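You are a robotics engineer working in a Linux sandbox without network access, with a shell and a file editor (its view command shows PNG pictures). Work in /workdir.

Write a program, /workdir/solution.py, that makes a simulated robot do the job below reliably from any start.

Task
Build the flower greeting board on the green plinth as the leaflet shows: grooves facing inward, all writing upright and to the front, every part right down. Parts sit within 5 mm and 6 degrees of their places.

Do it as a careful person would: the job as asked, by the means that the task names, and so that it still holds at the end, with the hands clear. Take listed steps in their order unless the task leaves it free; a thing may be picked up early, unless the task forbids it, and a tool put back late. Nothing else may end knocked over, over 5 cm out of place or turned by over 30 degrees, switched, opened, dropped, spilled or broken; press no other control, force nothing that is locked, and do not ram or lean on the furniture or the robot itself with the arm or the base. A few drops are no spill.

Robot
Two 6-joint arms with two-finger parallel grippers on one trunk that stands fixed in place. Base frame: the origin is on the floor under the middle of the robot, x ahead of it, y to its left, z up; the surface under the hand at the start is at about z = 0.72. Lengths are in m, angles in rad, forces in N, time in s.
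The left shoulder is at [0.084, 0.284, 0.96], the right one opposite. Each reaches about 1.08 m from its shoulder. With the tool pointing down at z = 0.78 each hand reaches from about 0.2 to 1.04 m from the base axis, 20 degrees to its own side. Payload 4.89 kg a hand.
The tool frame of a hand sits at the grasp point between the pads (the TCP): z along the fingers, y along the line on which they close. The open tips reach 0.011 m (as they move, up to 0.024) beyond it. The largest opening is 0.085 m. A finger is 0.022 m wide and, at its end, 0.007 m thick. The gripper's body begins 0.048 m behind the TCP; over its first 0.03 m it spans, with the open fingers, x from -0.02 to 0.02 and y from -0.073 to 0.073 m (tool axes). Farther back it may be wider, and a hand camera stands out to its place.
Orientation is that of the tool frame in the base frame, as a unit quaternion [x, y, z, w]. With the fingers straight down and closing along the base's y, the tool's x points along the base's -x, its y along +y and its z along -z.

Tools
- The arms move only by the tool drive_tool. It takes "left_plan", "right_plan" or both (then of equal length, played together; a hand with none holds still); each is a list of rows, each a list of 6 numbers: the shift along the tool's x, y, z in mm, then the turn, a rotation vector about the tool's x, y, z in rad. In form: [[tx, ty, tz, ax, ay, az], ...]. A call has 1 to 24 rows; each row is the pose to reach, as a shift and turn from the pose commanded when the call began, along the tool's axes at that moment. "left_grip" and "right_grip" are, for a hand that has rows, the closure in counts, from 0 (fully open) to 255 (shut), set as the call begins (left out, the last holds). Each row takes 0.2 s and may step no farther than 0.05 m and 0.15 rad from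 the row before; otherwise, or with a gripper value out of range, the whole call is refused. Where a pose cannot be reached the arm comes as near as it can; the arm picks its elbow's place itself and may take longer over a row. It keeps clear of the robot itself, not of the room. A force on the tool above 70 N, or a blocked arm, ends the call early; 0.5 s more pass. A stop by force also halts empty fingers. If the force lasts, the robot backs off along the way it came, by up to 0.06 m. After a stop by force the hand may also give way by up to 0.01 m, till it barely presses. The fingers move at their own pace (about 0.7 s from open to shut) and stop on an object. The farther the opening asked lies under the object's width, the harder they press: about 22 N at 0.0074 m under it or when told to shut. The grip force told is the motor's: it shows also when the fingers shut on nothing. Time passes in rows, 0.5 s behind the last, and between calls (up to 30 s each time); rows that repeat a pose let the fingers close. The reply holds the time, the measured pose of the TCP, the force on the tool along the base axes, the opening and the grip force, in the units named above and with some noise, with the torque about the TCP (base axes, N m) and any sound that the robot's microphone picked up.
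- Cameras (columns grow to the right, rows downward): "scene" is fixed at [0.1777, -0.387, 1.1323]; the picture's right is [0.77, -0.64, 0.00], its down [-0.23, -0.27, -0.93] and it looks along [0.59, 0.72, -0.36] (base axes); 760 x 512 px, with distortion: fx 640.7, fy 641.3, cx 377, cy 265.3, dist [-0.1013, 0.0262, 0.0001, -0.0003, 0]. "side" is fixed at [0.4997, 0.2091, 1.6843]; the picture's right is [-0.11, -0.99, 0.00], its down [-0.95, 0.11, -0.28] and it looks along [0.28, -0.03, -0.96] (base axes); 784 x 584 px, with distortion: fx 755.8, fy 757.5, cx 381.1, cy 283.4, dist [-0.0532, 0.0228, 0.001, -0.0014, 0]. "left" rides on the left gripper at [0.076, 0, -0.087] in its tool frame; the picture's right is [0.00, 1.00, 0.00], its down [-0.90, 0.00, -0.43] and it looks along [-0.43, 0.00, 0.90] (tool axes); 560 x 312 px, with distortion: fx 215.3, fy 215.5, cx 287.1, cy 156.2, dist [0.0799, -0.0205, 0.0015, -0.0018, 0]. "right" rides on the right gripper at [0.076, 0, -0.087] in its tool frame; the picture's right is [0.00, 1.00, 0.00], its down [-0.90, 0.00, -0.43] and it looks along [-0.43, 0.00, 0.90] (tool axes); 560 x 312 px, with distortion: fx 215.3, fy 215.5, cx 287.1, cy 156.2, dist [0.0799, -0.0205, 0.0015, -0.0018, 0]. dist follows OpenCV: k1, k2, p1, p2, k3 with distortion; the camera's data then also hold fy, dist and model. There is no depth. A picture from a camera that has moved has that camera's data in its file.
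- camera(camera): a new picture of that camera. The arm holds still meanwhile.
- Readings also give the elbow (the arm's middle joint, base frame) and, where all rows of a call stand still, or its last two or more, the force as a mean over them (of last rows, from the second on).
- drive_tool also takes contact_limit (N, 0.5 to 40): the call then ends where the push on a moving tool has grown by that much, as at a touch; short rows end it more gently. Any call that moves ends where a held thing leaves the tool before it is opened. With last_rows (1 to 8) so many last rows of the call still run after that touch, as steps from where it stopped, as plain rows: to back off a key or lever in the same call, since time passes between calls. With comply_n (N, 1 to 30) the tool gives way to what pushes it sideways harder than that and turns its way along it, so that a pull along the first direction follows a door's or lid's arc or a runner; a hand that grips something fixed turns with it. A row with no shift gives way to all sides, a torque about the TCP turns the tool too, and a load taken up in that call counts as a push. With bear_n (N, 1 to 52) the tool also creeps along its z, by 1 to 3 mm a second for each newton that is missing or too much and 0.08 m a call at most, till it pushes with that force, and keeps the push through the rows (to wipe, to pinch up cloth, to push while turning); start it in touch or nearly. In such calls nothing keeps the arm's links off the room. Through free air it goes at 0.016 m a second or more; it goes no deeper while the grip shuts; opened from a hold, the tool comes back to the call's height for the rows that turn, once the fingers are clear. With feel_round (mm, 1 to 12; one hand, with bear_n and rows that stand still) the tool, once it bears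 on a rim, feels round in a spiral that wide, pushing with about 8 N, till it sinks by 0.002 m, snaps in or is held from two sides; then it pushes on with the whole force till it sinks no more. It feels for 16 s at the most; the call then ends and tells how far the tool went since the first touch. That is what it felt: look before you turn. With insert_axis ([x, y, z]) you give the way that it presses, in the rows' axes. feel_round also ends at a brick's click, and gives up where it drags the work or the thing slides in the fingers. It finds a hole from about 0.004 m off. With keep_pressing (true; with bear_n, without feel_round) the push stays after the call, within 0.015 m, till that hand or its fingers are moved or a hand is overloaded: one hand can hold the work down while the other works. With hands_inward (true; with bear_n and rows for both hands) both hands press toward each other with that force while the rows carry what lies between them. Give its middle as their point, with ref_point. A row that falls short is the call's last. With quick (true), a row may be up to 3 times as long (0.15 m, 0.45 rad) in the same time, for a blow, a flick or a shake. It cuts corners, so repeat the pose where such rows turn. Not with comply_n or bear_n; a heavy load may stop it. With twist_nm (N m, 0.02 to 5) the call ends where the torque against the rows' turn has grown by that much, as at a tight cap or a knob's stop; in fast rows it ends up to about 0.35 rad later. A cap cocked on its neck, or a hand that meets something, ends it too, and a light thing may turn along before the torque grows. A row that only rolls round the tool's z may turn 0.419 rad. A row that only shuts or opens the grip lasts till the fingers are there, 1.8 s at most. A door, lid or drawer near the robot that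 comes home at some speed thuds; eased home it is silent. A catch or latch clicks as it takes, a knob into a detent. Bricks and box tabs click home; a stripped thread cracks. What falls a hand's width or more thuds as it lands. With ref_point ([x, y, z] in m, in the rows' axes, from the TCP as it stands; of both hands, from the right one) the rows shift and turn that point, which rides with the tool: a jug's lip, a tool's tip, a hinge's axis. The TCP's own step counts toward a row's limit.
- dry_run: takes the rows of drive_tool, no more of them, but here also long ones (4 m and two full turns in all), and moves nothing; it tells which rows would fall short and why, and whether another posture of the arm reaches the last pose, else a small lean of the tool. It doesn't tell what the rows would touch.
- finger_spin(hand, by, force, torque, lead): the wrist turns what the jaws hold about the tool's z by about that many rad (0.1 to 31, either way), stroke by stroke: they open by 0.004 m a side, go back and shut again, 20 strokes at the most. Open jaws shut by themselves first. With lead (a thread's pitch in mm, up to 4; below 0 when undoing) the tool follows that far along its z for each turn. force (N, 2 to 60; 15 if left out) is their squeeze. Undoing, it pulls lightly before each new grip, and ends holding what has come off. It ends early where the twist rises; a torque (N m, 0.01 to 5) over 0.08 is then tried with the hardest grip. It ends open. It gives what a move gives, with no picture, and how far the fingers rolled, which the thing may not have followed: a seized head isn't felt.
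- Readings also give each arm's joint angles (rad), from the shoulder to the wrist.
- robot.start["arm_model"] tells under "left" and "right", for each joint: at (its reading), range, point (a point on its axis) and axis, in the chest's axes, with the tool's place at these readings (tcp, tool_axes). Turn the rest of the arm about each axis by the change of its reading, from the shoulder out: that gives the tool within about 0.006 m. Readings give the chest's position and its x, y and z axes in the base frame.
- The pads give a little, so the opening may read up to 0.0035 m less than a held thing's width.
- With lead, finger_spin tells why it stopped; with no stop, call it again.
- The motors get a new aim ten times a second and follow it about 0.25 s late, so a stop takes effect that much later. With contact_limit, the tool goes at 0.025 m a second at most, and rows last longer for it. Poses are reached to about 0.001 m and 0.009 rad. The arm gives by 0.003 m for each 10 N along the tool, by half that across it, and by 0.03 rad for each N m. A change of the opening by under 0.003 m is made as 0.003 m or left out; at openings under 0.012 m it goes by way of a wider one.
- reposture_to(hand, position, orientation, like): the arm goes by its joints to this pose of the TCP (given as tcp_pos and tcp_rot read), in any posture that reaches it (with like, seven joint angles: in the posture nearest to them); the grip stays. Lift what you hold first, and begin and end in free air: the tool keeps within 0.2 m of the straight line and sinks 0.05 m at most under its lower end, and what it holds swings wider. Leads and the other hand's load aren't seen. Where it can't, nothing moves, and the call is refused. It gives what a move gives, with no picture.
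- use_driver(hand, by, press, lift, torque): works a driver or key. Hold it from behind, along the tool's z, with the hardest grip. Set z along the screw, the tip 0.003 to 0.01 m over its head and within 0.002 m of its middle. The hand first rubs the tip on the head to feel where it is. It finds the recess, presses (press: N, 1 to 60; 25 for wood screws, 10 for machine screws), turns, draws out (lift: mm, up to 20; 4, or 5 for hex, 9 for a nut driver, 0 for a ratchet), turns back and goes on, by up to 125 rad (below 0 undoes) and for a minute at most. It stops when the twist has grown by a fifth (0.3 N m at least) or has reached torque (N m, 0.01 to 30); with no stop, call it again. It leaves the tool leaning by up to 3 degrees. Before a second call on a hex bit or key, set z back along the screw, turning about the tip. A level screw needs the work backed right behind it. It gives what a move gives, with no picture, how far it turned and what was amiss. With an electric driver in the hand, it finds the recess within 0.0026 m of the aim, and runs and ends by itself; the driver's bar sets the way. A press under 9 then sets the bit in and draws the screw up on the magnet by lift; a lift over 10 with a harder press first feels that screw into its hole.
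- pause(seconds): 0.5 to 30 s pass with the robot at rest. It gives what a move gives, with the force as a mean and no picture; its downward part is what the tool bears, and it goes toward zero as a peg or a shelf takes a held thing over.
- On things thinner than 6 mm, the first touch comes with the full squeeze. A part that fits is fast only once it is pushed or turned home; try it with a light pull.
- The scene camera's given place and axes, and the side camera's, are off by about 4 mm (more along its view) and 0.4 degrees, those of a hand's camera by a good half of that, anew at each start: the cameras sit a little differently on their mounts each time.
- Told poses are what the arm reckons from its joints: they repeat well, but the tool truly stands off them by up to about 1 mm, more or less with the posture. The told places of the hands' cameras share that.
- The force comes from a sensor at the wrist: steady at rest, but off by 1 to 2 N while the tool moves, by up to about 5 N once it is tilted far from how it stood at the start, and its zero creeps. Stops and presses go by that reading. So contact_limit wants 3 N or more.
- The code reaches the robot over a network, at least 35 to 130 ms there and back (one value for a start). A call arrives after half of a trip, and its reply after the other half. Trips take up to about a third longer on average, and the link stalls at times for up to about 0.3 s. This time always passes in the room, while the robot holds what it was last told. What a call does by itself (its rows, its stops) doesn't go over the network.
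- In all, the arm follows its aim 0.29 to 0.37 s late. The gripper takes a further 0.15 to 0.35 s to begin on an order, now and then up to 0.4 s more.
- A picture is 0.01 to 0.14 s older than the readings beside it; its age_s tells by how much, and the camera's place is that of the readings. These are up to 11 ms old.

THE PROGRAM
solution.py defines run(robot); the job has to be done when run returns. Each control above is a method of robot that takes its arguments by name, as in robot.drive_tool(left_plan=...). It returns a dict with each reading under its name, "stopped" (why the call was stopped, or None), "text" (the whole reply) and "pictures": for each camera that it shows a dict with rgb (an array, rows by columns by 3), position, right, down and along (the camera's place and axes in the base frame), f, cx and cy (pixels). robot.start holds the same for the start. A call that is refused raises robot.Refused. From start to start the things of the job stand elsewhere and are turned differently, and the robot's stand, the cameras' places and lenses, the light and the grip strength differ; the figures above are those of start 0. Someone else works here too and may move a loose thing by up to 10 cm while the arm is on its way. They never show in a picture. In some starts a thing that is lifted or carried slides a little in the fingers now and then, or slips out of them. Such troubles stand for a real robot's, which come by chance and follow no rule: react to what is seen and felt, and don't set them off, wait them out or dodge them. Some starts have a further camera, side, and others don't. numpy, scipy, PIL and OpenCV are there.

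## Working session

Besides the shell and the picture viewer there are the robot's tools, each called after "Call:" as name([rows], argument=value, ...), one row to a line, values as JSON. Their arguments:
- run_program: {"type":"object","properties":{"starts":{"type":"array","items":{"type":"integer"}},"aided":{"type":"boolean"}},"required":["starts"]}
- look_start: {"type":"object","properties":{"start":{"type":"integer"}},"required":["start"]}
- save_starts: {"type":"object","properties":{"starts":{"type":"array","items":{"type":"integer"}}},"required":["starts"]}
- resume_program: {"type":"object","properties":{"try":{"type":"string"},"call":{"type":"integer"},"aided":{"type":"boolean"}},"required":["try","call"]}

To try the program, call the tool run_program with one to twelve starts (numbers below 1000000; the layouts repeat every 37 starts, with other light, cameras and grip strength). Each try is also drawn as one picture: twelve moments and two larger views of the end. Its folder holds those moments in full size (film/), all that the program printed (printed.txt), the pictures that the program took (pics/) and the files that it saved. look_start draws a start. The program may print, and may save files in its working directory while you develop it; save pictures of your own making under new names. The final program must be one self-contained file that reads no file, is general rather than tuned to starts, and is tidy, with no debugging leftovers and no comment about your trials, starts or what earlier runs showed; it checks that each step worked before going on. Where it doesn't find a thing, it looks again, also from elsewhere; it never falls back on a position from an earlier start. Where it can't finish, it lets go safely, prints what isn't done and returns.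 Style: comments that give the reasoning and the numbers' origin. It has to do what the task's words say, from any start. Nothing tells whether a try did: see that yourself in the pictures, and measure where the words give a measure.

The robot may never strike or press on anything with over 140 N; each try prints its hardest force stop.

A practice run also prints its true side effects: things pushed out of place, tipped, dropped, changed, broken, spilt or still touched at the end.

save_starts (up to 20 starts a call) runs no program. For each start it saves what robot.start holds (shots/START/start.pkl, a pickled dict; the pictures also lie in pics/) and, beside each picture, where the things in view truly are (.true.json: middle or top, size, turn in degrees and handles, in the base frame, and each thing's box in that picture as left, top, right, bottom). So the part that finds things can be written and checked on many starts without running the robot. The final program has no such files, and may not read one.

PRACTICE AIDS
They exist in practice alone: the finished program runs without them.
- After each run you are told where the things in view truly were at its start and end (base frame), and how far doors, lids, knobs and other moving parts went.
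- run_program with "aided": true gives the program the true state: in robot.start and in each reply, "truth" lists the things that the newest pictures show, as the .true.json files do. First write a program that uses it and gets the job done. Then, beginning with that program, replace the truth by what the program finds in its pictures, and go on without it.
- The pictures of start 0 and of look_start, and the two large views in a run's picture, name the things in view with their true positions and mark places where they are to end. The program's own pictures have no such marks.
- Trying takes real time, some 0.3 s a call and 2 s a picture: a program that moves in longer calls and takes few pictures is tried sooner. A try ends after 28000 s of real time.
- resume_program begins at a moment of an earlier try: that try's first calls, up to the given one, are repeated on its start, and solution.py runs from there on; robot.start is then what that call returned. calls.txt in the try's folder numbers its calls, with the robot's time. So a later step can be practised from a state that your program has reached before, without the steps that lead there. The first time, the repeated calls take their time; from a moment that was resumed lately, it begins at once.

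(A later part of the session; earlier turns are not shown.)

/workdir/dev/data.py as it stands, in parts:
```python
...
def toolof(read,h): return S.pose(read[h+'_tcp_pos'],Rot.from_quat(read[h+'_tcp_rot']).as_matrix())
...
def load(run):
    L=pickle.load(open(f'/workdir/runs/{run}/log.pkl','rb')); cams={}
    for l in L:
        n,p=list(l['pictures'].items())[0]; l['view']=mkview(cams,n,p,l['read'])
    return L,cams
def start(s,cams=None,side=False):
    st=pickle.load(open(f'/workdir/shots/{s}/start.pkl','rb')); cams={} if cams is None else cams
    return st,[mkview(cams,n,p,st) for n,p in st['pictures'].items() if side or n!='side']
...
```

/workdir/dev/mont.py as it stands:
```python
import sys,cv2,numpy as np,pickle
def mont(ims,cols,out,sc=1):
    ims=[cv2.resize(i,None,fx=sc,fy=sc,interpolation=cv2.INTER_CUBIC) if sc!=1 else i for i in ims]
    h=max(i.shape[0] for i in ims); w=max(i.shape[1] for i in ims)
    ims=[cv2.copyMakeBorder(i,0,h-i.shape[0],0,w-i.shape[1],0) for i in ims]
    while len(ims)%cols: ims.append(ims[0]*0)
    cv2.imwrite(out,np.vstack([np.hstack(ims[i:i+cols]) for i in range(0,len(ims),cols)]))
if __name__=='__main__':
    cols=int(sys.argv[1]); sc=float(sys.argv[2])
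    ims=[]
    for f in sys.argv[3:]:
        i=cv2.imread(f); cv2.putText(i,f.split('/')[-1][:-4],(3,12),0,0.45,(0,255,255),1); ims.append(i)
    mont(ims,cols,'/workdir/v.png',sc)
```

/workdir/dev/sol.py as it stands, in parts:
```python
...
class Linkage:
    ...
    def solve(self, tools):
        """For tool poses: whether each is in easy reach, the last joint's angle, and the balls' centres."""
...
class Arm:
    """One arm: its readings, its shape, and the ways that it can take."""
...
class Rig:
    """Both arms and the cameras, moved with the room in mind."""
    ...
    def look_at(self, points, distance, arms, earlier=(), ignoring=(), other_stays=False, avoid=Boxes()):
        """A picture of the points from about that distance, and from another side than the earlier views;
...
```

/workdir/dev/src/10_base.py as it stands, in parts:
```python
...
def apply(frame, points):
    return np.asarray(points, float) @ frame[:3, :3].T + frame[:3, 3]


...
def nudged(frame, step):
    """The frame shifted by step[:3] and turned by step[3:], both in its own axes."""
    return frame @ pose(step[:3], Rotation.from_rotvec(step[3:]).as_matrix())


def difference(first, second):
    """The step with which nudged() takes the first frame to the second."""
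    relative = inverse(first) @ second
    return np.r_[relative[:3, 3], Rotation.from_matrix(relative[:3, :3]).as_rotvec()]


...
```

```bash
cd /workdir && cat dev/src/50_fit.py dev/src/60_room.py
```

```text
# ---------------------------------------------------------------------------- finding and measuring

class Outline:
    """The edge points of a thing that one view shows, each with the picture's edges found across it."""

    STEP = 0.5  # pixels between samples

    def __init__(self, thing, view, blockers, reach):
        self.thing, self.view = thing, view
        rows, eye = thing.shape.edges, view.frame[:3, 3]
        own_eye = apply(inverse(thing.frame), eye)
        sight = unit(own_eye - rows[:, :3])
        facing = np.stack([np.sum(sight * rows[:, 6:9], 1), np.sum(sight * rows[:, 9:12], 1)], 1)
        bend = np.sum(rows[:, 6:9] * rows[:, 9:12], 1)
        outer = (facing > 0).sum(1) == 1
        crease = (facing.min(1) > 0.15) & ((bend < 0.3) | (bend > 0.9999)) & (rows[:, 14] == 0)
        keep = (outer | crease) & view.locate(apply(thing.frame, rows[:, :3]))[2]
        for solid in thing.shape.solids:
            keep[keep] = ~solid.hides(own_eye, rows[keep, :3])
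        keep[keep] = ~blockers.hide(eye, apply(thing.frame, rows[keep, :3]))
        rows, facing, self.outer = rows[keep], facing[keep], outer[keep]
        self.points, self.lengths = rows[:, :3], np.linalg.norm(rows[:, 3:6], axis=1)

        def shown(points):
            return view.project(apply(thing.frame, points))[0]

        self.pixels = shown(self.points)
        along = shown(self.points + rows[:, 3:6]) - self.pixels
        across = unit(along[:, ::-1] * (1, -1))
        outward = shown(self.points + 0.001 * (rows[:, 6:9] + rows[:, 9:12])) - self.pixels
        self.across = across * np.where(np.sum(across * outward, 1) < 0, -1, 1)[:, None]
        self.rough = rows[:, 14] * view.focal[0] / np.linalg.norm(own_eye - self.points, axis=1)
        # Points closer together than 3 pixels repeat each other; a crease is less sure than an outline.
        self.worth = np.minimum(np.linalg.norm(along, axis=1) / 3, 1) * np.where(self.outer, 1, 0.5)
        self.offsets, self.strengths = self.find_edges(rows[:, 12:14].astype(int), reach)

    def find_edges(self, colours, reach):
        """Along each line across the outline: where the colour changes fastest, and how well that fits
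        an edge with the thing's colour on its inner side only."""
        steps = np.arange(-reach - 2, reach + 2.01, self.STEP)
        column, row = np.moveaxis(self.pixels[:, None] + steps[:, None] * self.across[:, None], -1, 0)

        def along_lines(image, channel):
            return ndimage.map_coordinates(image, [row, column, channel + 0 * row], order=1, mode="nearest")

        rgb = np.stack([along_lines(self.view.rgb, channel) for channel in range(3)], -1)
        own = np.maximum(*(along_lines(self.view.colours, colours[:, face:face + 1]) for face in (0, 1)))
        change = np.linalg.norm(rgb[:, 4:-2] - rgb[:, 2:-4], axis=-1)
        before, here, after = change[:, :-2], change[:, 1:-1], change[:, 2:]
        peak = (here > before) & (here >= after)
        offsets = steps[4:-4] + self.STEP * peak * (after - before) / (2 * (2 * here - before - after) + 1e-9)
        inner, outer = np.maximum(own[:, :-8], own[:, 2:-6]), own[:, 8:]
        fitting = np.where(self.outer[:, None], inner * (1 - 0.7 * outer), np.maximum(inner, outer))
        contrast = here / (rgb[:, 4:-4].mean(-1) + 0.15)
        return offsets, peak * fitting * ramp(contrast, 0.05, 0.3)

    def misses(self, window):
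        """How many pixels each point lies short of the edges near it, and how surely there is one."""
        moved = np.sum((self.view.project(apply(self.thing.frame, self.points))[0] - self.pixels) * self.across, 1)
        gaps = self.offsets - moved[:, None]
        weights = self.strengths * np.exp(-0.5 * (gaps / np.hypot(window, self.rough)[:, None]) ** 2)
        total = weights.sum(1) + 1e-9
        return (weights * gaps).sum(1) / total, np.minimum(total, 1)

    def leverage(self, frame):
        """Pixels across the outline for each part of a step of the thing, told in this frame's axes."""
        world, eye = apply(self.thing.frame, self.points), self.view.frame
        seen = apply(inverse(eye), world)
        pull = self.across * self.view.focal / seen[:, 2:]
        pull = np.c_[pull, -np.sum(pull * seen[:, :2], 1) / seen[:, 2]] @ eye[:3, :3].T @ frame[:3, :3]
        return np.c_[pull, np.cross(apply(inverse(frame), world), pull)]


# Each picture's pose has its own error: the told poses are up to 1 mm off, with the arm's posture.
POSTURE_SPREAD = np.array([0.0005] * 3 + [0.0015] * 3)


def fit(beliefs, views, blockers, reach=6, calibrate=False):
    """Moves things till their edges lie on the pictures' edges (Gauss-Newton, with a narrowing window).

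    A belief is (thing, pivot, spread): the thing may be off by about that step of the pivot frame. The
    cameras' errors are solved along, so that things seen together are placed rightly to each other;
    with `calibrate` they are kept. Sets each thing's match, seen and doubt.
    """
    things, cameras = [b[0] for b in beliefs], list(dict.fromkeys(v.camera for v in views))
    members = things + cameras + views
    slot = {member: slice(6 * i, 6 * i + 6) for i, member in enumerate(members)}
    prior = block_diag(*[np.diag(np.asarray(b[2], float) ** -2) for b in beliefs],
                       *[c.information for c in cameras], *[np.diag(POSTURE_SPREAD ** -2)] * len(views))
    state, errors = np.zeros(len(prior)), [c.error for c in cameras]
    pivots = {thing: (pivot, inverse(pivot) @ thing.frame) for thing, pivot, _ in beliefs}
    for windows in (np.geomspace(reach / 2, 1.2, 6), (1.5, 1.1, 0.9, 0.8, 0.8)):
        outlines = [Outline(thing, view, sum((t.boxes for t in things if t is not thing), blockers),
                            round(2 * windows[0] + 1)) for thing in things for view in views]
        for window in windows:
            normal, right = prior.copy(), -prior @ state
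            for line in outlines:
                miss, sure = line.misses(window)
                weight = sure * line.worth * (line.outer | (window < 1.3)) / (window ** 2 + 4 * line.rough ** 2)
                by_eye = -line.leverage(line.view.frame)
                rates = np.c_[line.leverage(line.thing.frame @ inverse(pivots[line.thing][1])), by_eye, by_eye]
                at = np.r_[slot[line.thing], slot[line.view.camera], slot[line.view]]
                normal[np.ix_(at, at)] += rates.T @ (weight[:, None] * rates)
                right[at] += rates.T @ (weight * miss)
            state += np.linalg.solve(normal, right)
            for thing, (pivot, rest) in pivots.items():
                thing.frame = nudged(pivot, state[slot[thing]]) @ rest
            for camera, error in zip(cameras, errors):
                camera.error = error + state[slot[camera]]
            for view in views:
                view.error = state[slot[view]]
    covariance = np.linalg.inv(normal)
    for thing in things:
        own = [line for line in outlines if line.thing is thing]
        shares = [line.worth * line.outer for line in own]
        thing.seen = sum(share.sum() for share in shares)
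        thing.match = sum(s @ ramp(line.misses(0.9)[1], 0.05, 0.3) for s, line in zip(shares, own)) / (thing.seen + 15)
        thing.doubt = np.sqrt(np.diag(covariance)[slot[thing]])
    for camera, error in zip(cameras, errors):
        if calibrate:
            camera.information = np.linalg.inv(covariance[slot[camera], slot[camera]])
        else:
            camera.error = error
    for view in views:
        view.error = np.zeros(6)




# ---------------------------------------------------------------------------------------- the room

BENCH_DEPTH = 0.543
SIDE_WALL = 0.083  # the wall's distance from the bench's left end; the back wall stands at its edge


def bench_corner(views):
    """The frame at the bench's front left corner (x along it, y into it), from where wood shows."""
    cell = 0.005
    base = np.stack(np.meshgrid(np.arange(-0.2, 1.3, cell), np.arange(-1.1, 1.1, cell), [BENCH_Z]), -1)[:, :, 0]
    wood, seen = np.zeros((2, *base.shape[:2]))
    for view in views:
        row, column, shown = view.locate(base)
        lit = ramp(view.rgb[row, column, 1], 0.35, 0.55)  # the bench's edge and legs are darker
        wood += view.colours[row, column, COLOURS.index("wood")] * lit * shown
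        seen += shown
    # Only at the bench's own height do most views agree on wood, and over more than thin streaks.
    points, bins = base[ndimage.binary_opening(wood > 0.6 * seen, np.ones((3, 3)))], np.arange(-2, 2, cell)

    def edge(way):
        """The line across this way that has most wood in the 0.08 m behind it, and none before it."""
        before = np.r_[0, np.histogram(points @ way, bins)[0].cumsum()]
        worth = before[16:] - 3 * before[:-16]
        return worth.max(), bins[worth.argmax()]

    (area, front), heading = max((edge(turn(Z, heading)[:, 0]), heading)
                                 for heading in np.radians(np.arange(-70, 70, 0.5)))
    if area * cell ** 2 < 0.01:
        raise Trouble("the bench is not in sight")
    axes = turn(Z, heading - QUARTER)
    return pose(axes @ (np.percentile(points @ axes[:, 0], 0.3), front, BENCH_Z), axes)


class Room:
    """Everything that the arms must keep clear of."""

    def __init__(self, bench):
        self.bench, self.things, self.clutter, self.stands = bench, [], Boxes(), Boxes()
        depth, wall = 1000 * BENCH_DEPTH, -1000 * SIDE_WALL
        self.top = Boxes.spanning([(0, 0, -700), (2500, depth, 0)]).at(bench)
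        self.walls = Boxes.spanning([(wall - 300, -2000, -700), (wall, depth, 1500)],
                                    [(wall, depth, 0), (2500, depth + 300, 1500)]).at(bench)
        self.surveyed = 0.0  # how far along the bench all things are known

    def furnishings(self, *but):
        """The boxes of what stands on the bench."""
        return sum((thing.boxes for thing in self.things if thing not in but), self.stands)

    def obstacles(self, *but):
        # Where nothing is known yet, things may stand as high as a leaflet.
        unknown = Boxes.spanning([(1000 * self.surveyed, 0, 0), (2500, 1000 * BENCH_DEPTH, 270)]).at(self.bench)
        return self.furnishings(*but) + self.top + self.walls + TRUNK + self.clutter + unknown

    def scatter(self, count=250000):
        """Random points over the bench as far as the arms reach, most of them low."""
        shares = np.random.default_rng(2).random((count, 3)) ** (1, 1, 2.5)
        return apply(self.bench, shares * (1.2, BENCH_DEPTH, 0.18) + (0, 0, 0.002))

    def note_clutter(self, views):
        """Boxes for other things: where two views show something unknown on the bench and none bare wood."""
        cell, heights = 0.012, np.arange(0.008, 0.2, 0.012)
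        grid = np.stack(np.meshgrid(np.arange(0, 1.2, cell), np.arange(0, BENCH_DEPTH, cell), heights), -1)
        points, known = apply(self.bench, grid), self.furnishings().grown(0.008)
        filled, bare = np.zeros(grid.shape[:3], int), np.zeros(grid.shape[:3], bool)
        for view in views:
            other = ndimage.binary_opening(view.colours[..., COLOURS.index("wood")] < 0.3, np.ones((2, 2)))
            on_bench = view.ranges(self.top.grown((-0.01, -0.01, 0))) < view.ranges(known + self.walls)
            row, column, shown = view.locate(points)
            # Widened by half a cell (4 pixels from the survey's height), so that thin things count.
            filled += shown & ndimage.binary_dilation(other & on_bench & view.clear, iterations=4)[row, column]
            bare |= shown & on_bench[row, column] & ~ndimage.binary_dilation(other, iterations=4)[row, column]
        standing = np.logical_and.accumulate(~bare, axis=2) & (filled >= 2)
        tops = ndimage.maximum_filter((standing * (heights + cell / 2)).max(2), 2)[1::2, 1::2]  # 2 x 2 to a box
        places = np.dstack([grid[1::2, 1::2, 0, :2] - cell / 2, tops / 2])[tops > 0]
        self.clutter = Boxes([pose(p) for p in places], [(cell, cell, p[2]) for p in places]).at(self.bench)


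class Search:
    """Looks for a shape by colour: that pose is best whose faces cover most of their own colours."""

    def __init__(self, shape, views, room):
        self.shape, self.views, self.room, self.random = shape, views, room, np.random.default_rng(1)
        self.colours, self.channel = np.unique(shape.patches[:, 7].astype(int), return_inverse=True)
        self.blockers = room.furnishings()
        self.ranges = [view.ranges(self.blockers) for view in views]
        self.evidence = [self.unexplained(view) for view in views]

    def unexplained(self, view):
        """Evidence for each of the shape's colours, -1 to 1; at most 0 where something known has it."""
        layers, bench = [], view.ranges(self.room.top)
        for colour in self.colours:
            name, layer = COLOURS[colour], view.colours[..., colour]
            alike = sum((t.boxes for t in self.room.things if name in t.shape.colours), Boxes())
            if name in ("red", "blue"):  # fill in the lettering
                layer = cv2.morphologyEx(layer, cv2.MORPH_CLOSE, np.ones((7, 7)))
            if name in LEAFLET.colours:
                alike += self.room.walls + TRUNK
            layers.append(np.minimum(2 * layer - 1, view.ranges(alike.grown(0.003)) >= bench))
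        return np.stack(layers, -1)

    def readings(self, points):
        """For each view: the evidence (..., colour) at the points, 0 for those that it cannot see."""
        for view, evidence, ranges in zip(self.views, self.evidence, self.ranges):
            row, column, shown = view.locate(points)
            shown &= np.linalg.norm(points - view.frame[:3, 3], axis=-1) < ranges[row, column] + 0.003
            yield view, evidence[row, column] * shown[..., None]

    def score(self, frames, strictness=1.5):
        """The area (summed over the views) that shows the right colour, less that which doesn't."""
        patches, axes = self.shape.patches, frames[:, :3, :3].swapaxes(1, 2)
        normals, total = patches[:, 3:6] @ axes, 0
        sunk = np.outer(frames[:, 2, 2] > 0.98, self.shape.stand.distance(patches[:, :3]) < 0)
        for view, values in self.readings(patches[:, :3] @ axes + frames[:, None, :3, 3]):
            values = values[:, np.arange(len(patches)), self.channel] * ~sunk
            facing = np.einsum("npi,ni->np", normals, unit(view.frame[:3, 3] - frames[:, :3, 3]))
            total += (np.minimum(values, 0) * strictness + np.maximum(values, 0)) * np.maximum(facing, 0) @ patches[:, 6]
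        return total

    def clouds(self):
        """Clusters of the points that the views agree to have one of the colours, the fullest first."""
        points = self.room.scatter()
        agreement = sum(np.minimum(values, 1.5 * values).max(-1) for _, values in self.readings(points))
        points, weights = points[agreement > 1.2][:6000], agreement[agreement > 1.2][:6000] ** 2
        while len(points) > 2:
            near = np.linalg.norm(points[:300, None] - points, axis=-1) < 0.55 * self.shape.length
            members = near[np.argmax(near @ weights)]
            yield points[members], weights[members] / weights[members].sum()
            points, weights = points[~members], weights[~members]

    def guesses(self, points, weights, count=900):
        """Poses at rest that put some point of the shape on some point of the cloud."""
        frames = np.tile(np.eye(4), (count, 1, 1))
        spins = self.random.uniform(-1, 1, count) * (0.3 if self.shape is LEAFLET else np.pi)  # it faces the front
        frames[:, :3, :3] = (self.room.bench[:3, :3] @ Rotation.from_rotvec(np.outer(spins, Z)).as_matrix()
                             @ self.random.choice(self.shape.rests, count))
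        own = np.einsum("nij,nj->ni", frames[:, :3, :3], self.random.choice(self.shape.patches[:, :3], count))
        frames[:, :3, 3] = self.random.choice(points, count, p=weights) - own
        return frames

    def settle(self, frames, leaning):
        """Sets each pose on the bench, or on the block beneath its middle, whichever is nearer."""
        lowest = (self.shape.corners @ frames[:, 2, :3].T).min(0) + frames[:, 2, 3]
        level = self.blockers.frames[:, 2, 2] > 0.98
        inside = (abs(self.blockers.local(frames[:, :3] @ np.r_[self.shape.middle, 1])) < self.blockers.halves)
        tops = np.where(inside[..., :2].all(-1) & level, self.blockers.frames[:, 2, 3] + self.blockers.halves[:, 2], 0)
        in_stand = len(self.shape.stand.frames) * (frames[:, 2, 2] > 0.98)
        floors = np.c_[BENCH_Z + STAND_FLOOR * in_stand, tops]
        floor = floors[np.arange(len(frames)), abs(floors - lowest[:, None]).argmin(1)]
        frames[:, 2, 3] += np.maximum(BENCH_Z - lowest, 0) if leaning else floor - lowest
        return frames

    def climb(self, frames, leaning):
        """The best pose after rounds of keeping the best few and trying ever smaller changes of them."""
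        for step, strictness in zip(np.geomspace(0.1 * self.shape.length, 0.001, 8), np.linspace(0.3, 1.5, 8)):
            best = frames[np.argsort(-self.score(self.settle(frames, leaning), strictness))[:12]]
            frames = np.repeat(best, 12, axis=0)
            changes = self.random.normal(0, step, (len(frames), 6)) * (self.random.random((len(frames), 6)) < 0.6)
            changes[::12] = 0
            swing = Rotation.from_rotvec(changes[:, 3:] * (leaning, leaning, 1) * 3 / self.shape.length).as_matrix()
            arm = frames[:, :3, :3] @ self.shape.middle
            frames[:, :3, 3] += changes[:, :3] + arm - np.einsum("nij,nj->ni", swing, arm)
            frames[:, :3, :3] = swing @ frames[:, :3, :3]
        return best[0]

    def candidates(self, leaning=False):
        """The fitted thing for each of the fullest clouds, those first whose outline shows best."""
        found = []
        for cloud in itertools.islice(self.clouds(), 5):
            thing = Thing(self.shape, self.climb(self.guesses(*cloud), leaning))
            fit([resting(thing, leaning)], self.views, self.blockers + stand_of(thing))
            thing.score = self.score(thing.frame[None])[0]
            found.append(thing)
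        return sorted(found, key=lambda thing: -thing.match)


def stand_of(thing):
    """The block that a thing stands in, if it is upright at the height for that."""
    return thing.shape.stand.at(thing.frame) if thing.upright and thing.frame[2, 3] < BENCH_Z + 0.012 else Boxes()


def resting(thing, leaning=False):
    """The belief about a thing that stands or lies somewhere: level, unless it may be leaning."""
    height, tilt = (0.01, 0.3) if leaning else (0.003, 0.03 if thing.upright or thing.shape is not POSY else 0.2)
    if thing.shape in (PLINTH, LEAFLET):
        height, tilt = 0.0005, 0.001
    return thing, pose(thing.middle), (0.01, 0.01, height, tilt, tilt, 0.15)
```

```bash
cd /workdir && cat dev/data.py dev/fake.py dev/t_search.py dev/t_all.sh; ls runs/008_start23; tail -n 8 runs/008_start23/calls.txt | cut -c1-900
```

```text
import sys,pickle,glob,json; sys.path.insert(0,'/workdir/dev')
import numpy as np, cv2
import sol as S
from mont import mont
from scipy.spatial.transform import Rotation as Rot
def toolof(read,h): return S.pose(read[h+'_tcp_pos'],Rot.from_quat(read[h+'_tcp_rot']).as_matrix())
def mkview(cams,name,pic,read):
    b=S.Boxes()
    for h in S.HANDS:
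        g=read[h+'_finger_gap']
        b+=(S.finger_boxes(g) if h==name else S.hand_boxes(g)).grown(0.002).at(toolof(read,h))
    if name not in cams: cams[name]=S.Camera(name)
    return S.View(cams[name],pic,b)
def load(run):
    L=pickle.load(open(f'/workdir/runs/{run}/log.pkl','rb')); cams={}
    for l in L:
        n,p=list(l['pictures'].items())[0]; l['view']=mkview(cams,n,p,l['read'])
    return L,cams
def start(s,cams=None,side=False):
    st=pickle.load(open(f'/workdir/shots/{s}/start.pkl','rb')); cams={} if cams is None else cams
    return st,[mkview(cams,n,p,st) for n,p in st['pictures'].items() if side or n!='side']
PAL=np.array([(120,140,0),(0,200,60),(0,215,255),(0,0,255),(255,60,0),(255,255,255),(110,110,110),(30,60,90),(255,0,255)],float)
def bgr(v): return np.clip(v.rgb[...,::-1]*150,0,255).astype(np.uint8)
def classim(v):
    c=v.colours.copy(); c[...,8]*=0.9; im=(PAL[c.argmax(-1)]*c.max(-1)[...,None]).astype(np.uint8); im[~v.clear]//=3; im[~v.clear,0]+=40; return im
SH={'plinth':S.PLINTH,'red lett':S.RED_PANEL,'blue lett':S.BLUE_PANEL,'post':S.POST,'crown':S.CROWN,'posy':S.POSY,'card':S.CARD}
def trueframe(t,shape):
    R=S.turn(S.Z,np.radians(t['yaw'])); return S.pose(np.array(t['centre'])-R@shape.middle,R)
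def truths(lists):
    out=[]
    for tr in lists:
        for t in tr:
            for k,sh in SH.items():
                if k in t['name'] and not any(o[0] is sh and np.linalg.norm(np.array(o[1]['centre'])-t['centre'])<0.003 for o in out): out.append((sh,t))
    return out
def draw(v,things,im=None,sc=1,col=None):
    im=cv2.resize(bgr(v),None,fx=sc,fy=sc,interpolation=cv2.INTER_CUBIC) if im is None else im
    for t in things:
        o=S.Outline(t,v,sum((u.boxes for u in things if u is not t),S.Boxes()),3); m,s=o.misses(0.9)
        for p,q in zip(o.pixels,s): cv2.circle(im,tuple(int(x) for x in ((p+.5)*sc-.5)*16),12,col or((0,255,0) if q>0.15 else (0,0,255)),-1,16,4)
    return im
def err(thing,t):
    d=(thing.middle-t['centre'])*1000; R=thing.frame[:3,:3]; yaw=(np.degrees(np.arctan2(R[1,0],R[0,0]))-t['yaw']+45)%90-45
    return np.round(np.r_[d,yaw,np.degrees(np.arccos(min(1,R[2,2])))],1)
def load0(run):
    L=pickle.load(open(f'/workdir/runs/{run}/log.pkl','rb')); cams={'left':S.Camera('left')}; cams['left'].error=pickle.load(open('/workdir/dev/cal0.pkl','rb')); cams['left'].information*=30
    for l in L:
        n,p=list(l['pictures'].items())[0]
        r=l.get('read') or dict(left_tcp_pos=l['cmd'][0],left_tcp_rot=Rot.from_matrix(l['cmd'][1]).as_quat(),left_finger_gap=.085,right_tcp_pos=[0,-1,2],right_tcp_rot=[0,1,0,0],right_finger_gap=.085)
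        l['view']=mkview(cams,n,p,r)
    return L,cams
def rectv(v,F,xs,ys,z=0):
    X,Y=np.meshgrid(xs,ys); P=S.apply(F,np.stack([X,Y,0*X+z],-1)); uv,ok=v.project(P); uv=uv.astype(np.float32)
    return cv2.remap(bgr(v),uv[...,0],uv[...,1],cv2.INTER_CUBIC)
def wire(v,boxes,im,sc,col=(0,255,255)):
    import itertools
    for f,h in zip(boxes.frames,boxes.halves):
        for ax in range(3):
            for a,b in itertools.product((-1,1),repeat=2):
                p=np.zeros((12,3)); p[:,ax]=np.linspace(-1,1,12); p[:,(ax+1)%3]=a; p[:,(ax+2)%3]=b
                uv,ok=v.project(S.apply(f,p*h))
                for i in range(11):
                    if ok[i] and ok[i+1]: cv2.line(im,tuple(int(x) for x in((uv[i]+.5)*sc-.5)*16),tuple(int(x) for x in((uv[i+1]+.5)*sc-.5)*16),col,1,16,4)
    return im
from data import *
class Fake:
    """kinematic stand-in: follows rows, returns start pictures"""
    class Refused(Exception): pass
    def __init__(s,n):
        s.start=pickle.load(open(f'/workdir/shots/{n}/start.pkl','rb')); s.r={k:v for k,v in s.start.items() if k!='pictures'}; s.r['stopped']=None; s.rows=0
    def drive_tool(s,**k):
        for h in S.HANDS:
            if h+'_plan' in k:
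                rows=np.array(k[h+'_plan'])*[.001,.001,.001,1,1,1]; assert len(rows)<=24; T=toolof(s.r,h); prev=T; s.rows+=len(rows)
                for r in rows:
                    n=S.nudged(T,r); d,a=S.apart(prev,n); assert d<=.05 and a<=.15,(d,a); prev=n
                s.r[h+'_tcp_pos']=list(prev[:3,3]); s.r[h+'_tcp_rot']=list(Rot.from_matrix(prev[:3,:3]).as_quat())
                if h+'_grip' in k: s.r[h+'_finger_gap']=.085*(1-k[h+'_grip']/255)
        return dict(s.r)
    def camera(s,camera):
        p=dict(s.start['pictures'][camera])
        if camera in S.HANDS:
            T=toolof(s.r,camera); M=S.inverse(toolof(s.start,camera))
            p['position']=S.apply(T@M,p['position'])
            for k in('right','down','along'): p[k]=(T@M)[:3,:3]@p[k]
        return {'pictures':{camera:p}}
from data import *
import time
np.set_printoptions(suppress=True,linewidth=170)
for s in map(int,sys.argv[1:]):
    L,cams=load(f'006_start{s}'); L=[l for l in L if l['tag'] in('high','bench')]
    views=[l['view'] for l in L if l['tag']=='bench']
    T=truths([l['truth'] for l in L]); red=[t for sh,t in T if sh is S.RED_PANEL][0]
    B=S.pose([*red['centre'][:2],0.72],S.turn(S.Z,np.radians(red['yaw'])))@S.pose((-.145,-.068,0))
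    room=S.Room(S.bench_corner([l['view'] for l in L])); print(s,'bench',(S.difference(B,room.bench)[[0,1,5]]*1000).round())
    for sh in (S.LEAFLET,S.LEAFLET,S.PLINTH,S.POST,S.POST,S.RED_PANEL,S.BLUE_PANEL,S.CROWN,S.POSY,S.POSY,S.CARD):
        t0=time.time(); c=S.Search(sh,views,room).candidates()
        if not c: print(sh.name,'none'); continue
        best=c[0]; 
        if sh is S.PLINTH: S.fit([S.resting(best)],views,room.furnishings(),calibrate=True)
        room.things.append(best); room.stands+=S.stand_of(best)
        if sh is S.LEAFLET: e=S.difference(B,best.frame)[[0,1,5]].round(3)
        else: e=err(best,min([t for q,t in T if q is sh],key=lambda t:np.linalg.norm(best.middle-t['centre'])))
        print('  ',sh.name,e,'%.2f %d %.1f'%(best.match,best.seen,best.score*1e3),'|',' '.join('%.2f/%d/%.1f'%(t.match,t.seen,t.score*1e3) for t in c[1:]),'%.1fs'%(time.time()-t0))
    room.note_clutter(views); print(len(room.clutter.frames))
    mont([wire(v,room.clutter,draw(v,room.things,sc=1.5),1.5,(255,0,255)) for v in views[1:]],2,'/workdir/v.png')
python t_search.py $@ > out.txt; grep bench out.txt | tr '\n' ' '; echo; python - <<'EOF2'
import re,collections
D=collections.defaultdict(list)
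for l in open('/workdir/dev/out.txt'):
    if 'bench' in l: s=l.split()[0]
    m=re.match(r'\s+([a-z ]+) \[(.*)\] (\S+) (\d+) (\S+) \| (.*)',l)
    if m:
        e=[float(x) for x in m[2].split()]
        bad=m[1]!='leaflet' and (max(map(abs,e[:3]))>9 or e[4]>5)
        D[m[1]].append(m[3][2:]+('!' if bad else ''))
        if bad or m[1]=='leaflet' and abs(e[1]-.33)>.03: print(s,l.strip()[:110])
for k,v in D.items(): print(k,' '.join(v))
EOF2
calls.txt
film
film.png
log.pkl
pics
printed.txt
solution.py
21 42.8 s drive_tool
22 47.8 s drive_tool
23 50.5 s drive_tool
24 50.5 s camera
25 53.7 s drive_tool
26 53.8 s camera
27 57.8 s drive_tool
28 60.1 s drive_tool
```

View /workdir/start0/pics/000_scene.png

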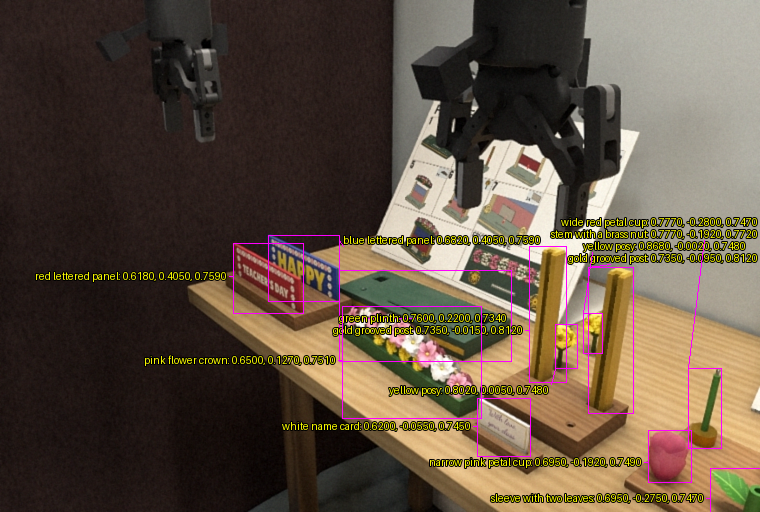

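```bash
cd /workdir && cat > dev/spy.py <<'EOF'
import pickle,time
LOG=[]; CALLS=[]
class Spy:
    def __init__(s,r,side=False):
        s.r=r; s.start=dict(r.start); s.Refused=r.Refused; s.last=r.start; LOG.clear(); CALLS.clear()
        if not side and 'pictures' in s.start: s.start['pictures']={k:v for k,v in s.start['pictures'].items() if k!='side'}
    def drive_tool(s,**k):
        s.last=s.r.drive_tool(**k); CALLS.append((k,{a:b for a,b in s.last.items() if a not in('pictures','truth')})); return s.last
    def camera(s,**k):
        r=dict(s.r.camera(**k)); r['tag']=getattr(s,'tag',''); r['read']={k:v for k,v in s.last.items() if k not in('truth','pictures','arm_model')}; r['call']=len(CALLS)+len(LOG)+1; LOG.append(r); return r
    def save(s):
        pickle.dump(LOG,open('log.pkl','wb')); pickle.dump(CALLS,open('calls.pkl','wb'))
EOF
cat > dev/x_survey.py <<'EOF'
def run(robot):
    robot=Spy(robot); t0=time.process_time()
    rig=Rig(robot); views=[]; robot.tag='bench'
    try:
        for along in (0.16,0.36,0.56,0.76):
            pts=apply(rig.room.bench,[(along+i,0.17+j,0.02) for i in(-.1,.1) for j in (-.12,.12)]); own=[]
            for k in range(3):
                v=rig.look_at(pts,0.4,rig.arms,own)
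                if v: own.append(v)
            views+=own; print(along,[v.camera.name[0] for v in own],end=' ')
    except Trouble as t: print(t)
    print(round(time.process_time()-t0)); robot.save()
EOF
cat dev/build.py; python dev/build.py dev/spy.py dev/x_survey.py
```

```text
import glob,sys
src=''.join(open(f).read() for f in sorted(glob.glob('/workdir/dev/src/*.py')))
open('/workdir/dev/sol.py','w').write(src)
if len(sys.argv)>1:
    extra=''.join('\n\n'+open(f).read() for f in sys.argv[1:] if f!='final')
    open('/workdir/solution.py','w').write(src+extra)
```

Call:
run_program(starts=[23,32], aided=true)

```text
start 23: the program ran to its end; ended at 54 s after 28 calls; force stops 0; side effects: none; picture: runs/009_start23/film.png
truly, at the start (base frame, m): green plinth middle [0.656, -0.453, 0.734], turned 59.0 degrees; red lettered panel middle [0.653, -0.221, 0.759], turned -135.0 degrees; blue lettered panel middle [0.698, -0.266, 0.759], turned -135.0 degrees; gold grooved post middle [0.439, -0.601, 0.812], turned 135.0 degrees; yellow posy middle [0.415, -0.537, 0.748], turned 114.0 degrees; gold grooved post middle [0.382, -0.657, 0.812], turned 135.0 degrees; yellow posy middle [0.522, -0.593, 0.748], turned 177.0 degrees; pink flower crown middle [0.444, -0.413, 0.751], turned -133.0 degrees; white name card middle [0.329, -0.548, 0.745], turned -135.0 degrees; narrow pink petal cup middle [0.285, -0.698, 0.749], turned -135.0 degrees; stem with a brass nut middle [0.343, -0.756, 0.772], turned -135.0 degrees; sleeve with two leaves middle [0.227, -0.757, 0.747], turned -135.0 degrees; wide red petal cup middle [0.281, -0.818, 0.747], turned -135.0 degrees
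truly, at the end (base frame, m): green plinth middle [0.656, -0.453, 0.734], turned 59.0 degrees; red lettered panel middle [0.653, -0.221, 0.759], turned -135.0 degrees; blue lettered panel middle [0.698, -0.266, 0.759], turned -135.0 degrees; gold grooved post middle [0.439, -0.601, 0.812], turned 135.0 degrees; yellow posy middle [0.415, -0.537, 0.748], turned 114.0 degrees; gold grooved post middle [0.382, -0.657, 0.812], turned 135.0 degrees; yellow posy middle [0.522, -0.593, 0.748], turned 177.0 degrees; pink flower crown middle [0.444, -0.413, 0.751], turned -133.0 degrees; white name card middle [0.329, -0.548, 0.745], turned -135.0 degrees; round lamp base middle [0.114, -0.947, 0.745], turned -135.0 degrees; cream light bud middle [0.225, -0.875, 0.752], turned -135.0 degrees; white battery with a red end middle [0.053, -0.824, 0.733], turned -135.0 degrees; white battery with a red end middle [-0.01, -0.887, 0.733], turned -135.0 degrees; pale green calyx middle [0.165, -0.818, 0.738], turned -135.0 degrees; clear dome middle [-0.109, -1.071, 0.813], turned -135.0 degrees; rose lamp leaflet middle [0.335, -1.056, 0.853], turned -135.0 degrees
0.16 ['r', 'l', 'r'] 0.36 ['r', 'l', 'r'] 0.56 ['r', 'l', 'r'] the left arm did not get through: it fell short
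1

start 32: the program ran to its end; ended at 56 s after 27 calls; force stops 0; side effects: none; picture: runs/009_start32/film.png
truly, at the start (base frame, m): green plinth middle [0.648, -0.469, 0.734], turned -131.0 degrees; red lettered panel middle [0.653, -0.221, 0.759], turned -135.0 degrees; blue lettered panel middle [0.698, -0.266, 0.759], turned -135.0 degrees; gold grooved post middle [0.439, -0.601, 0.812], turned 135.0 degrees; yellow posy middle [0.467, -0.752, 0.748], turned 18.0 degrees; gold grooved post middle [0.382, -0.657, 0.812], turned 135.0 degrees; yellow posy middle [0.51, -0.452, 0.748], turned 33.0 degrees; pink flower crown middle [0.448, -0.409, 0.751], turned -145.0 degrees; white name card middle [0.329, -0.548, 0.745], turned -135.0 degrees; cream light bud middle [0.225, -0.875, 0.752], turned -135.0 degrees; rose lamp leaflet middle [0.335, -1.056, 0.853], turned -135.0 degrees; wide red petal cup middle [0.281, -0.818, 0.747], turned -135.0 degrees; pale green calyx middle [0.165, -0.818, 0.738], turned -135.0 degrees; round lamp base middle [0.114, -0.947, 0.745], turned -135.0 degrees; sleeve with two leaves middle [0.227, -0.757, 0.747], turned -135.0 degrees; white battery with a red end middle [0.053, -0.824, 0.733], turned -135.0 degrees
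truly, at the end (base frame, m): green plinth middle [0.648, -0.469, 0.734], turned -131.0 degrees; red lettered panel middle [0.653, -0.221, 0.759], turned -135.0 degrees; blue lettered panel middle [0.698, -0.266, 0.759], turned -135.0 degrees; gold grooved post middle [0.439, -0.601, 0.812], turned 135.0 degrees; yellow posy middle [0.467, -0.752, 0.748], turned 18.0 degrees; gold grooved post middle [0.382, -0.657, 0.812], turned 135.0 degrees; yellow posy middle [0.51, -0.452, 0.748], turned 33.0 degrees; pink flower crown middle [0.448, -0.409, 0.751], turned -145.0 degrees; white name card middle [0.329, -0.548, 0.745], turned -135.0 degrees; white battery with a red end middle [-0.01, -0.887, 0.733], turned -135.0 degrees; white battery with a red end middle [0.053, -0.824, 0.733], turned -135.0 degrees; clear dome middle [-0.109, -1.071, 0.813], turned -135.0 degrees; pale green calyx middle [0.165, -0.818, 0.738], turned -135.0 degrees; round lamp base middle [0.114, -0.947, 0.745], turned -135.0 degrees; cream light bud middle [0.225, -0.875, 0.752], turned -135.0 degrees; sleeve with two leaves middle [0.227, -0.757, 0.747], turned -135.0 degrees
0.16 ['l', 'r', 'r'] 0.36 ['r', 'l', 'r'] 0.56 ['r', 'l', 'r'] the left arm did not get through: it fell short
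2
```

```bash
cd /workdir && cat > dev/t_short.py <<'EOF'
from data import *
np.set_printoptions(suppress=True,linewidth=170,precision=3)
for s in sys.argv[1:]:
    C=pickle.load(open(f'/workdir/runs/{s}/calls.pkl','rb'))
    k,r=C[-1]; print(r['text'][:900]); h='left' if 'left_plan' in k else 'right'
    T0=toolof(C[-2][1],h); goal=S.nudged(T0,np.array(k[h+'_plan'][-1])*[.001,.001,.001,1,1,1]); print(len(k[h+'_plan']),T0[:3,3],goal[:3,3],goal[:3,2],S.difference(goal,toolof(r,h)))
    st=pickle.load(open(f'/workdir/shots/{s.split("start")[1]}/start.pkl','rb'))
    a=S.Arm(h,st); g,roll,balls=a.linkage.solve(np.array([goal,toolof(r,h)])); print(g,roll); print(balls[1][[0,6,8,16,20,23,30]])
print(st['arm_model']['left']['range'])
EOF
cd dev; python t_short.py 009_start23 009_start32
```

```text
time_s: 54.2
left_tcp_pos: [0.1811, -0.3355, 0.9825]
left_tcp_rot: [0.523, 0.78, -0.189, 0.286]
left_force: [0.6, 1.6, 0.9]
left_torque: [-0.14, 0.16, -0.06]
left_finger_gap: 0.0851
left_finger_force: 0.0
left_joint angles: [1.251, 0.503, 0.0, 1.691, 2.894, 1.62, 0.052]
left_elbow: [0.1181, 0.2231, 1.332]
left hand out of reach, approached as far as the arm can: row 8 (row 8: the arm would meet the other arm; short by 0.028 m and 0.07 rad)
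right_tcp_pos: [0.0963, -0.9241, 1.0478]
right_tcp_rot: [-0.365, 0.878, 0.118, 0.286]
right_force: [0.1, 1.2, -0.3]
right_torque: [-0.07, 0.01, -0.1]
right_finger_gap: 0.0851
right_finger_force: 0.0
right_joint angles: [-1.899, 0.295, 0.0, 1.452, 1.168, 1.307, -2.765]
right_elbow: [0.0269, -0.5388, 1.367]
left joints allow a turn about the tool's z of: [2.967, -2.967]
chest position: [-0.0001, -0.0002, 0.9601]
chest axes: [[1.0, 0.0, 0.0], [0.0, 1.0, 0
11 [ 0.255 -0.085  1.041] [ 0.162 -0.396  0.969] [ 0.294 -0.71  -0.64 ] [ 0.02   0.041 -0.046 -0.002  0.176  0.004]
[ True  True] [-0.087 -0.052]
[[-0.071  0.377  0.96 ]
 [-0.007  0.182  1.332]
 [ 0.118  0.223  1.332]
 [ 0.218 -0.079  1.103]
 [ 0.094 -0.11   1.096]
 [ 0.122 -0.195  1.171]
 [ 0.15  -0.261  1.078]]
time_s: 56.4
left_tcp_pos: [0.2401, -0.3755, 0.9926]
left_tcp_rot: [0.552, 0.736, -0.232, 0.315]
left_force: [0.7, -0.5, 0.2]
left_torque: [0.03, 0.05, -0.07]
left_finger_gap: 0.0851
left_finger_force: 0.1
left_joint angles: [1.155, 0.59, 0.0, 1.59, 2.981, 1.482, -0.094]
left_elbow: [0.149, 0.2011, 1.3129]
left hand out of reach, approached as far as the arm can: row 6 (row 6: the arm would meet the other arm; short by 0.012 m and 0.017 rad)
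right_tcp_pos: [-0.0367, -0.8274, 1.0389]
right_tcp_rot: [0.784, 0.621, 0.0, -0.001]
right_force: [0.0, -0.1, -0.5]
right_torque: [0.05, 0.02, 0.0]
right_finger_gap: 0.0851
right_finger_force: 0.0
right_joint angles: [-2.128, -0.197, 0.0, 2.014, 1.815, 1.573, -0.326]
right_elbow: [0.1101, -0.3531, 1.377]
left joints allow a turn about the tool's z of: [1.571, 0.0]
chest position: [-0.0002, -0.0, 0.9601]
chest axes: [[1.0, 0.0, 0.0001], [0.0, 1.0, 0.0
10 [ 0.43  -0.297  1.048] [ 0.162 -0.405  0.969] [ 0.294 -0.71  -0.64 ] [-0.02   0.083 -0.013  0.075  0.072  0.076]
[ True  True] [-0.089  0.093]
[[-0.066  0.364  0.96 ]
 [ 0.029  0.148  1.313]
 [ 0.149  0.201  1.313]
 [ 0.278 -0.094  1.089]
 [ 0.158 -0.137  1.08 ]
 [ 0.191 -0.212  1.164]
 [ 0.214 -0.289  1.079]]
[[-2.96706, 2.96706], [-1.65806, 1.95477], [0.0, 0.0], [0.03491, 2.86234], [-1.15192, 4.76475], [-2.96706, 2.96706], [-3.05433, 3.05433]]
```

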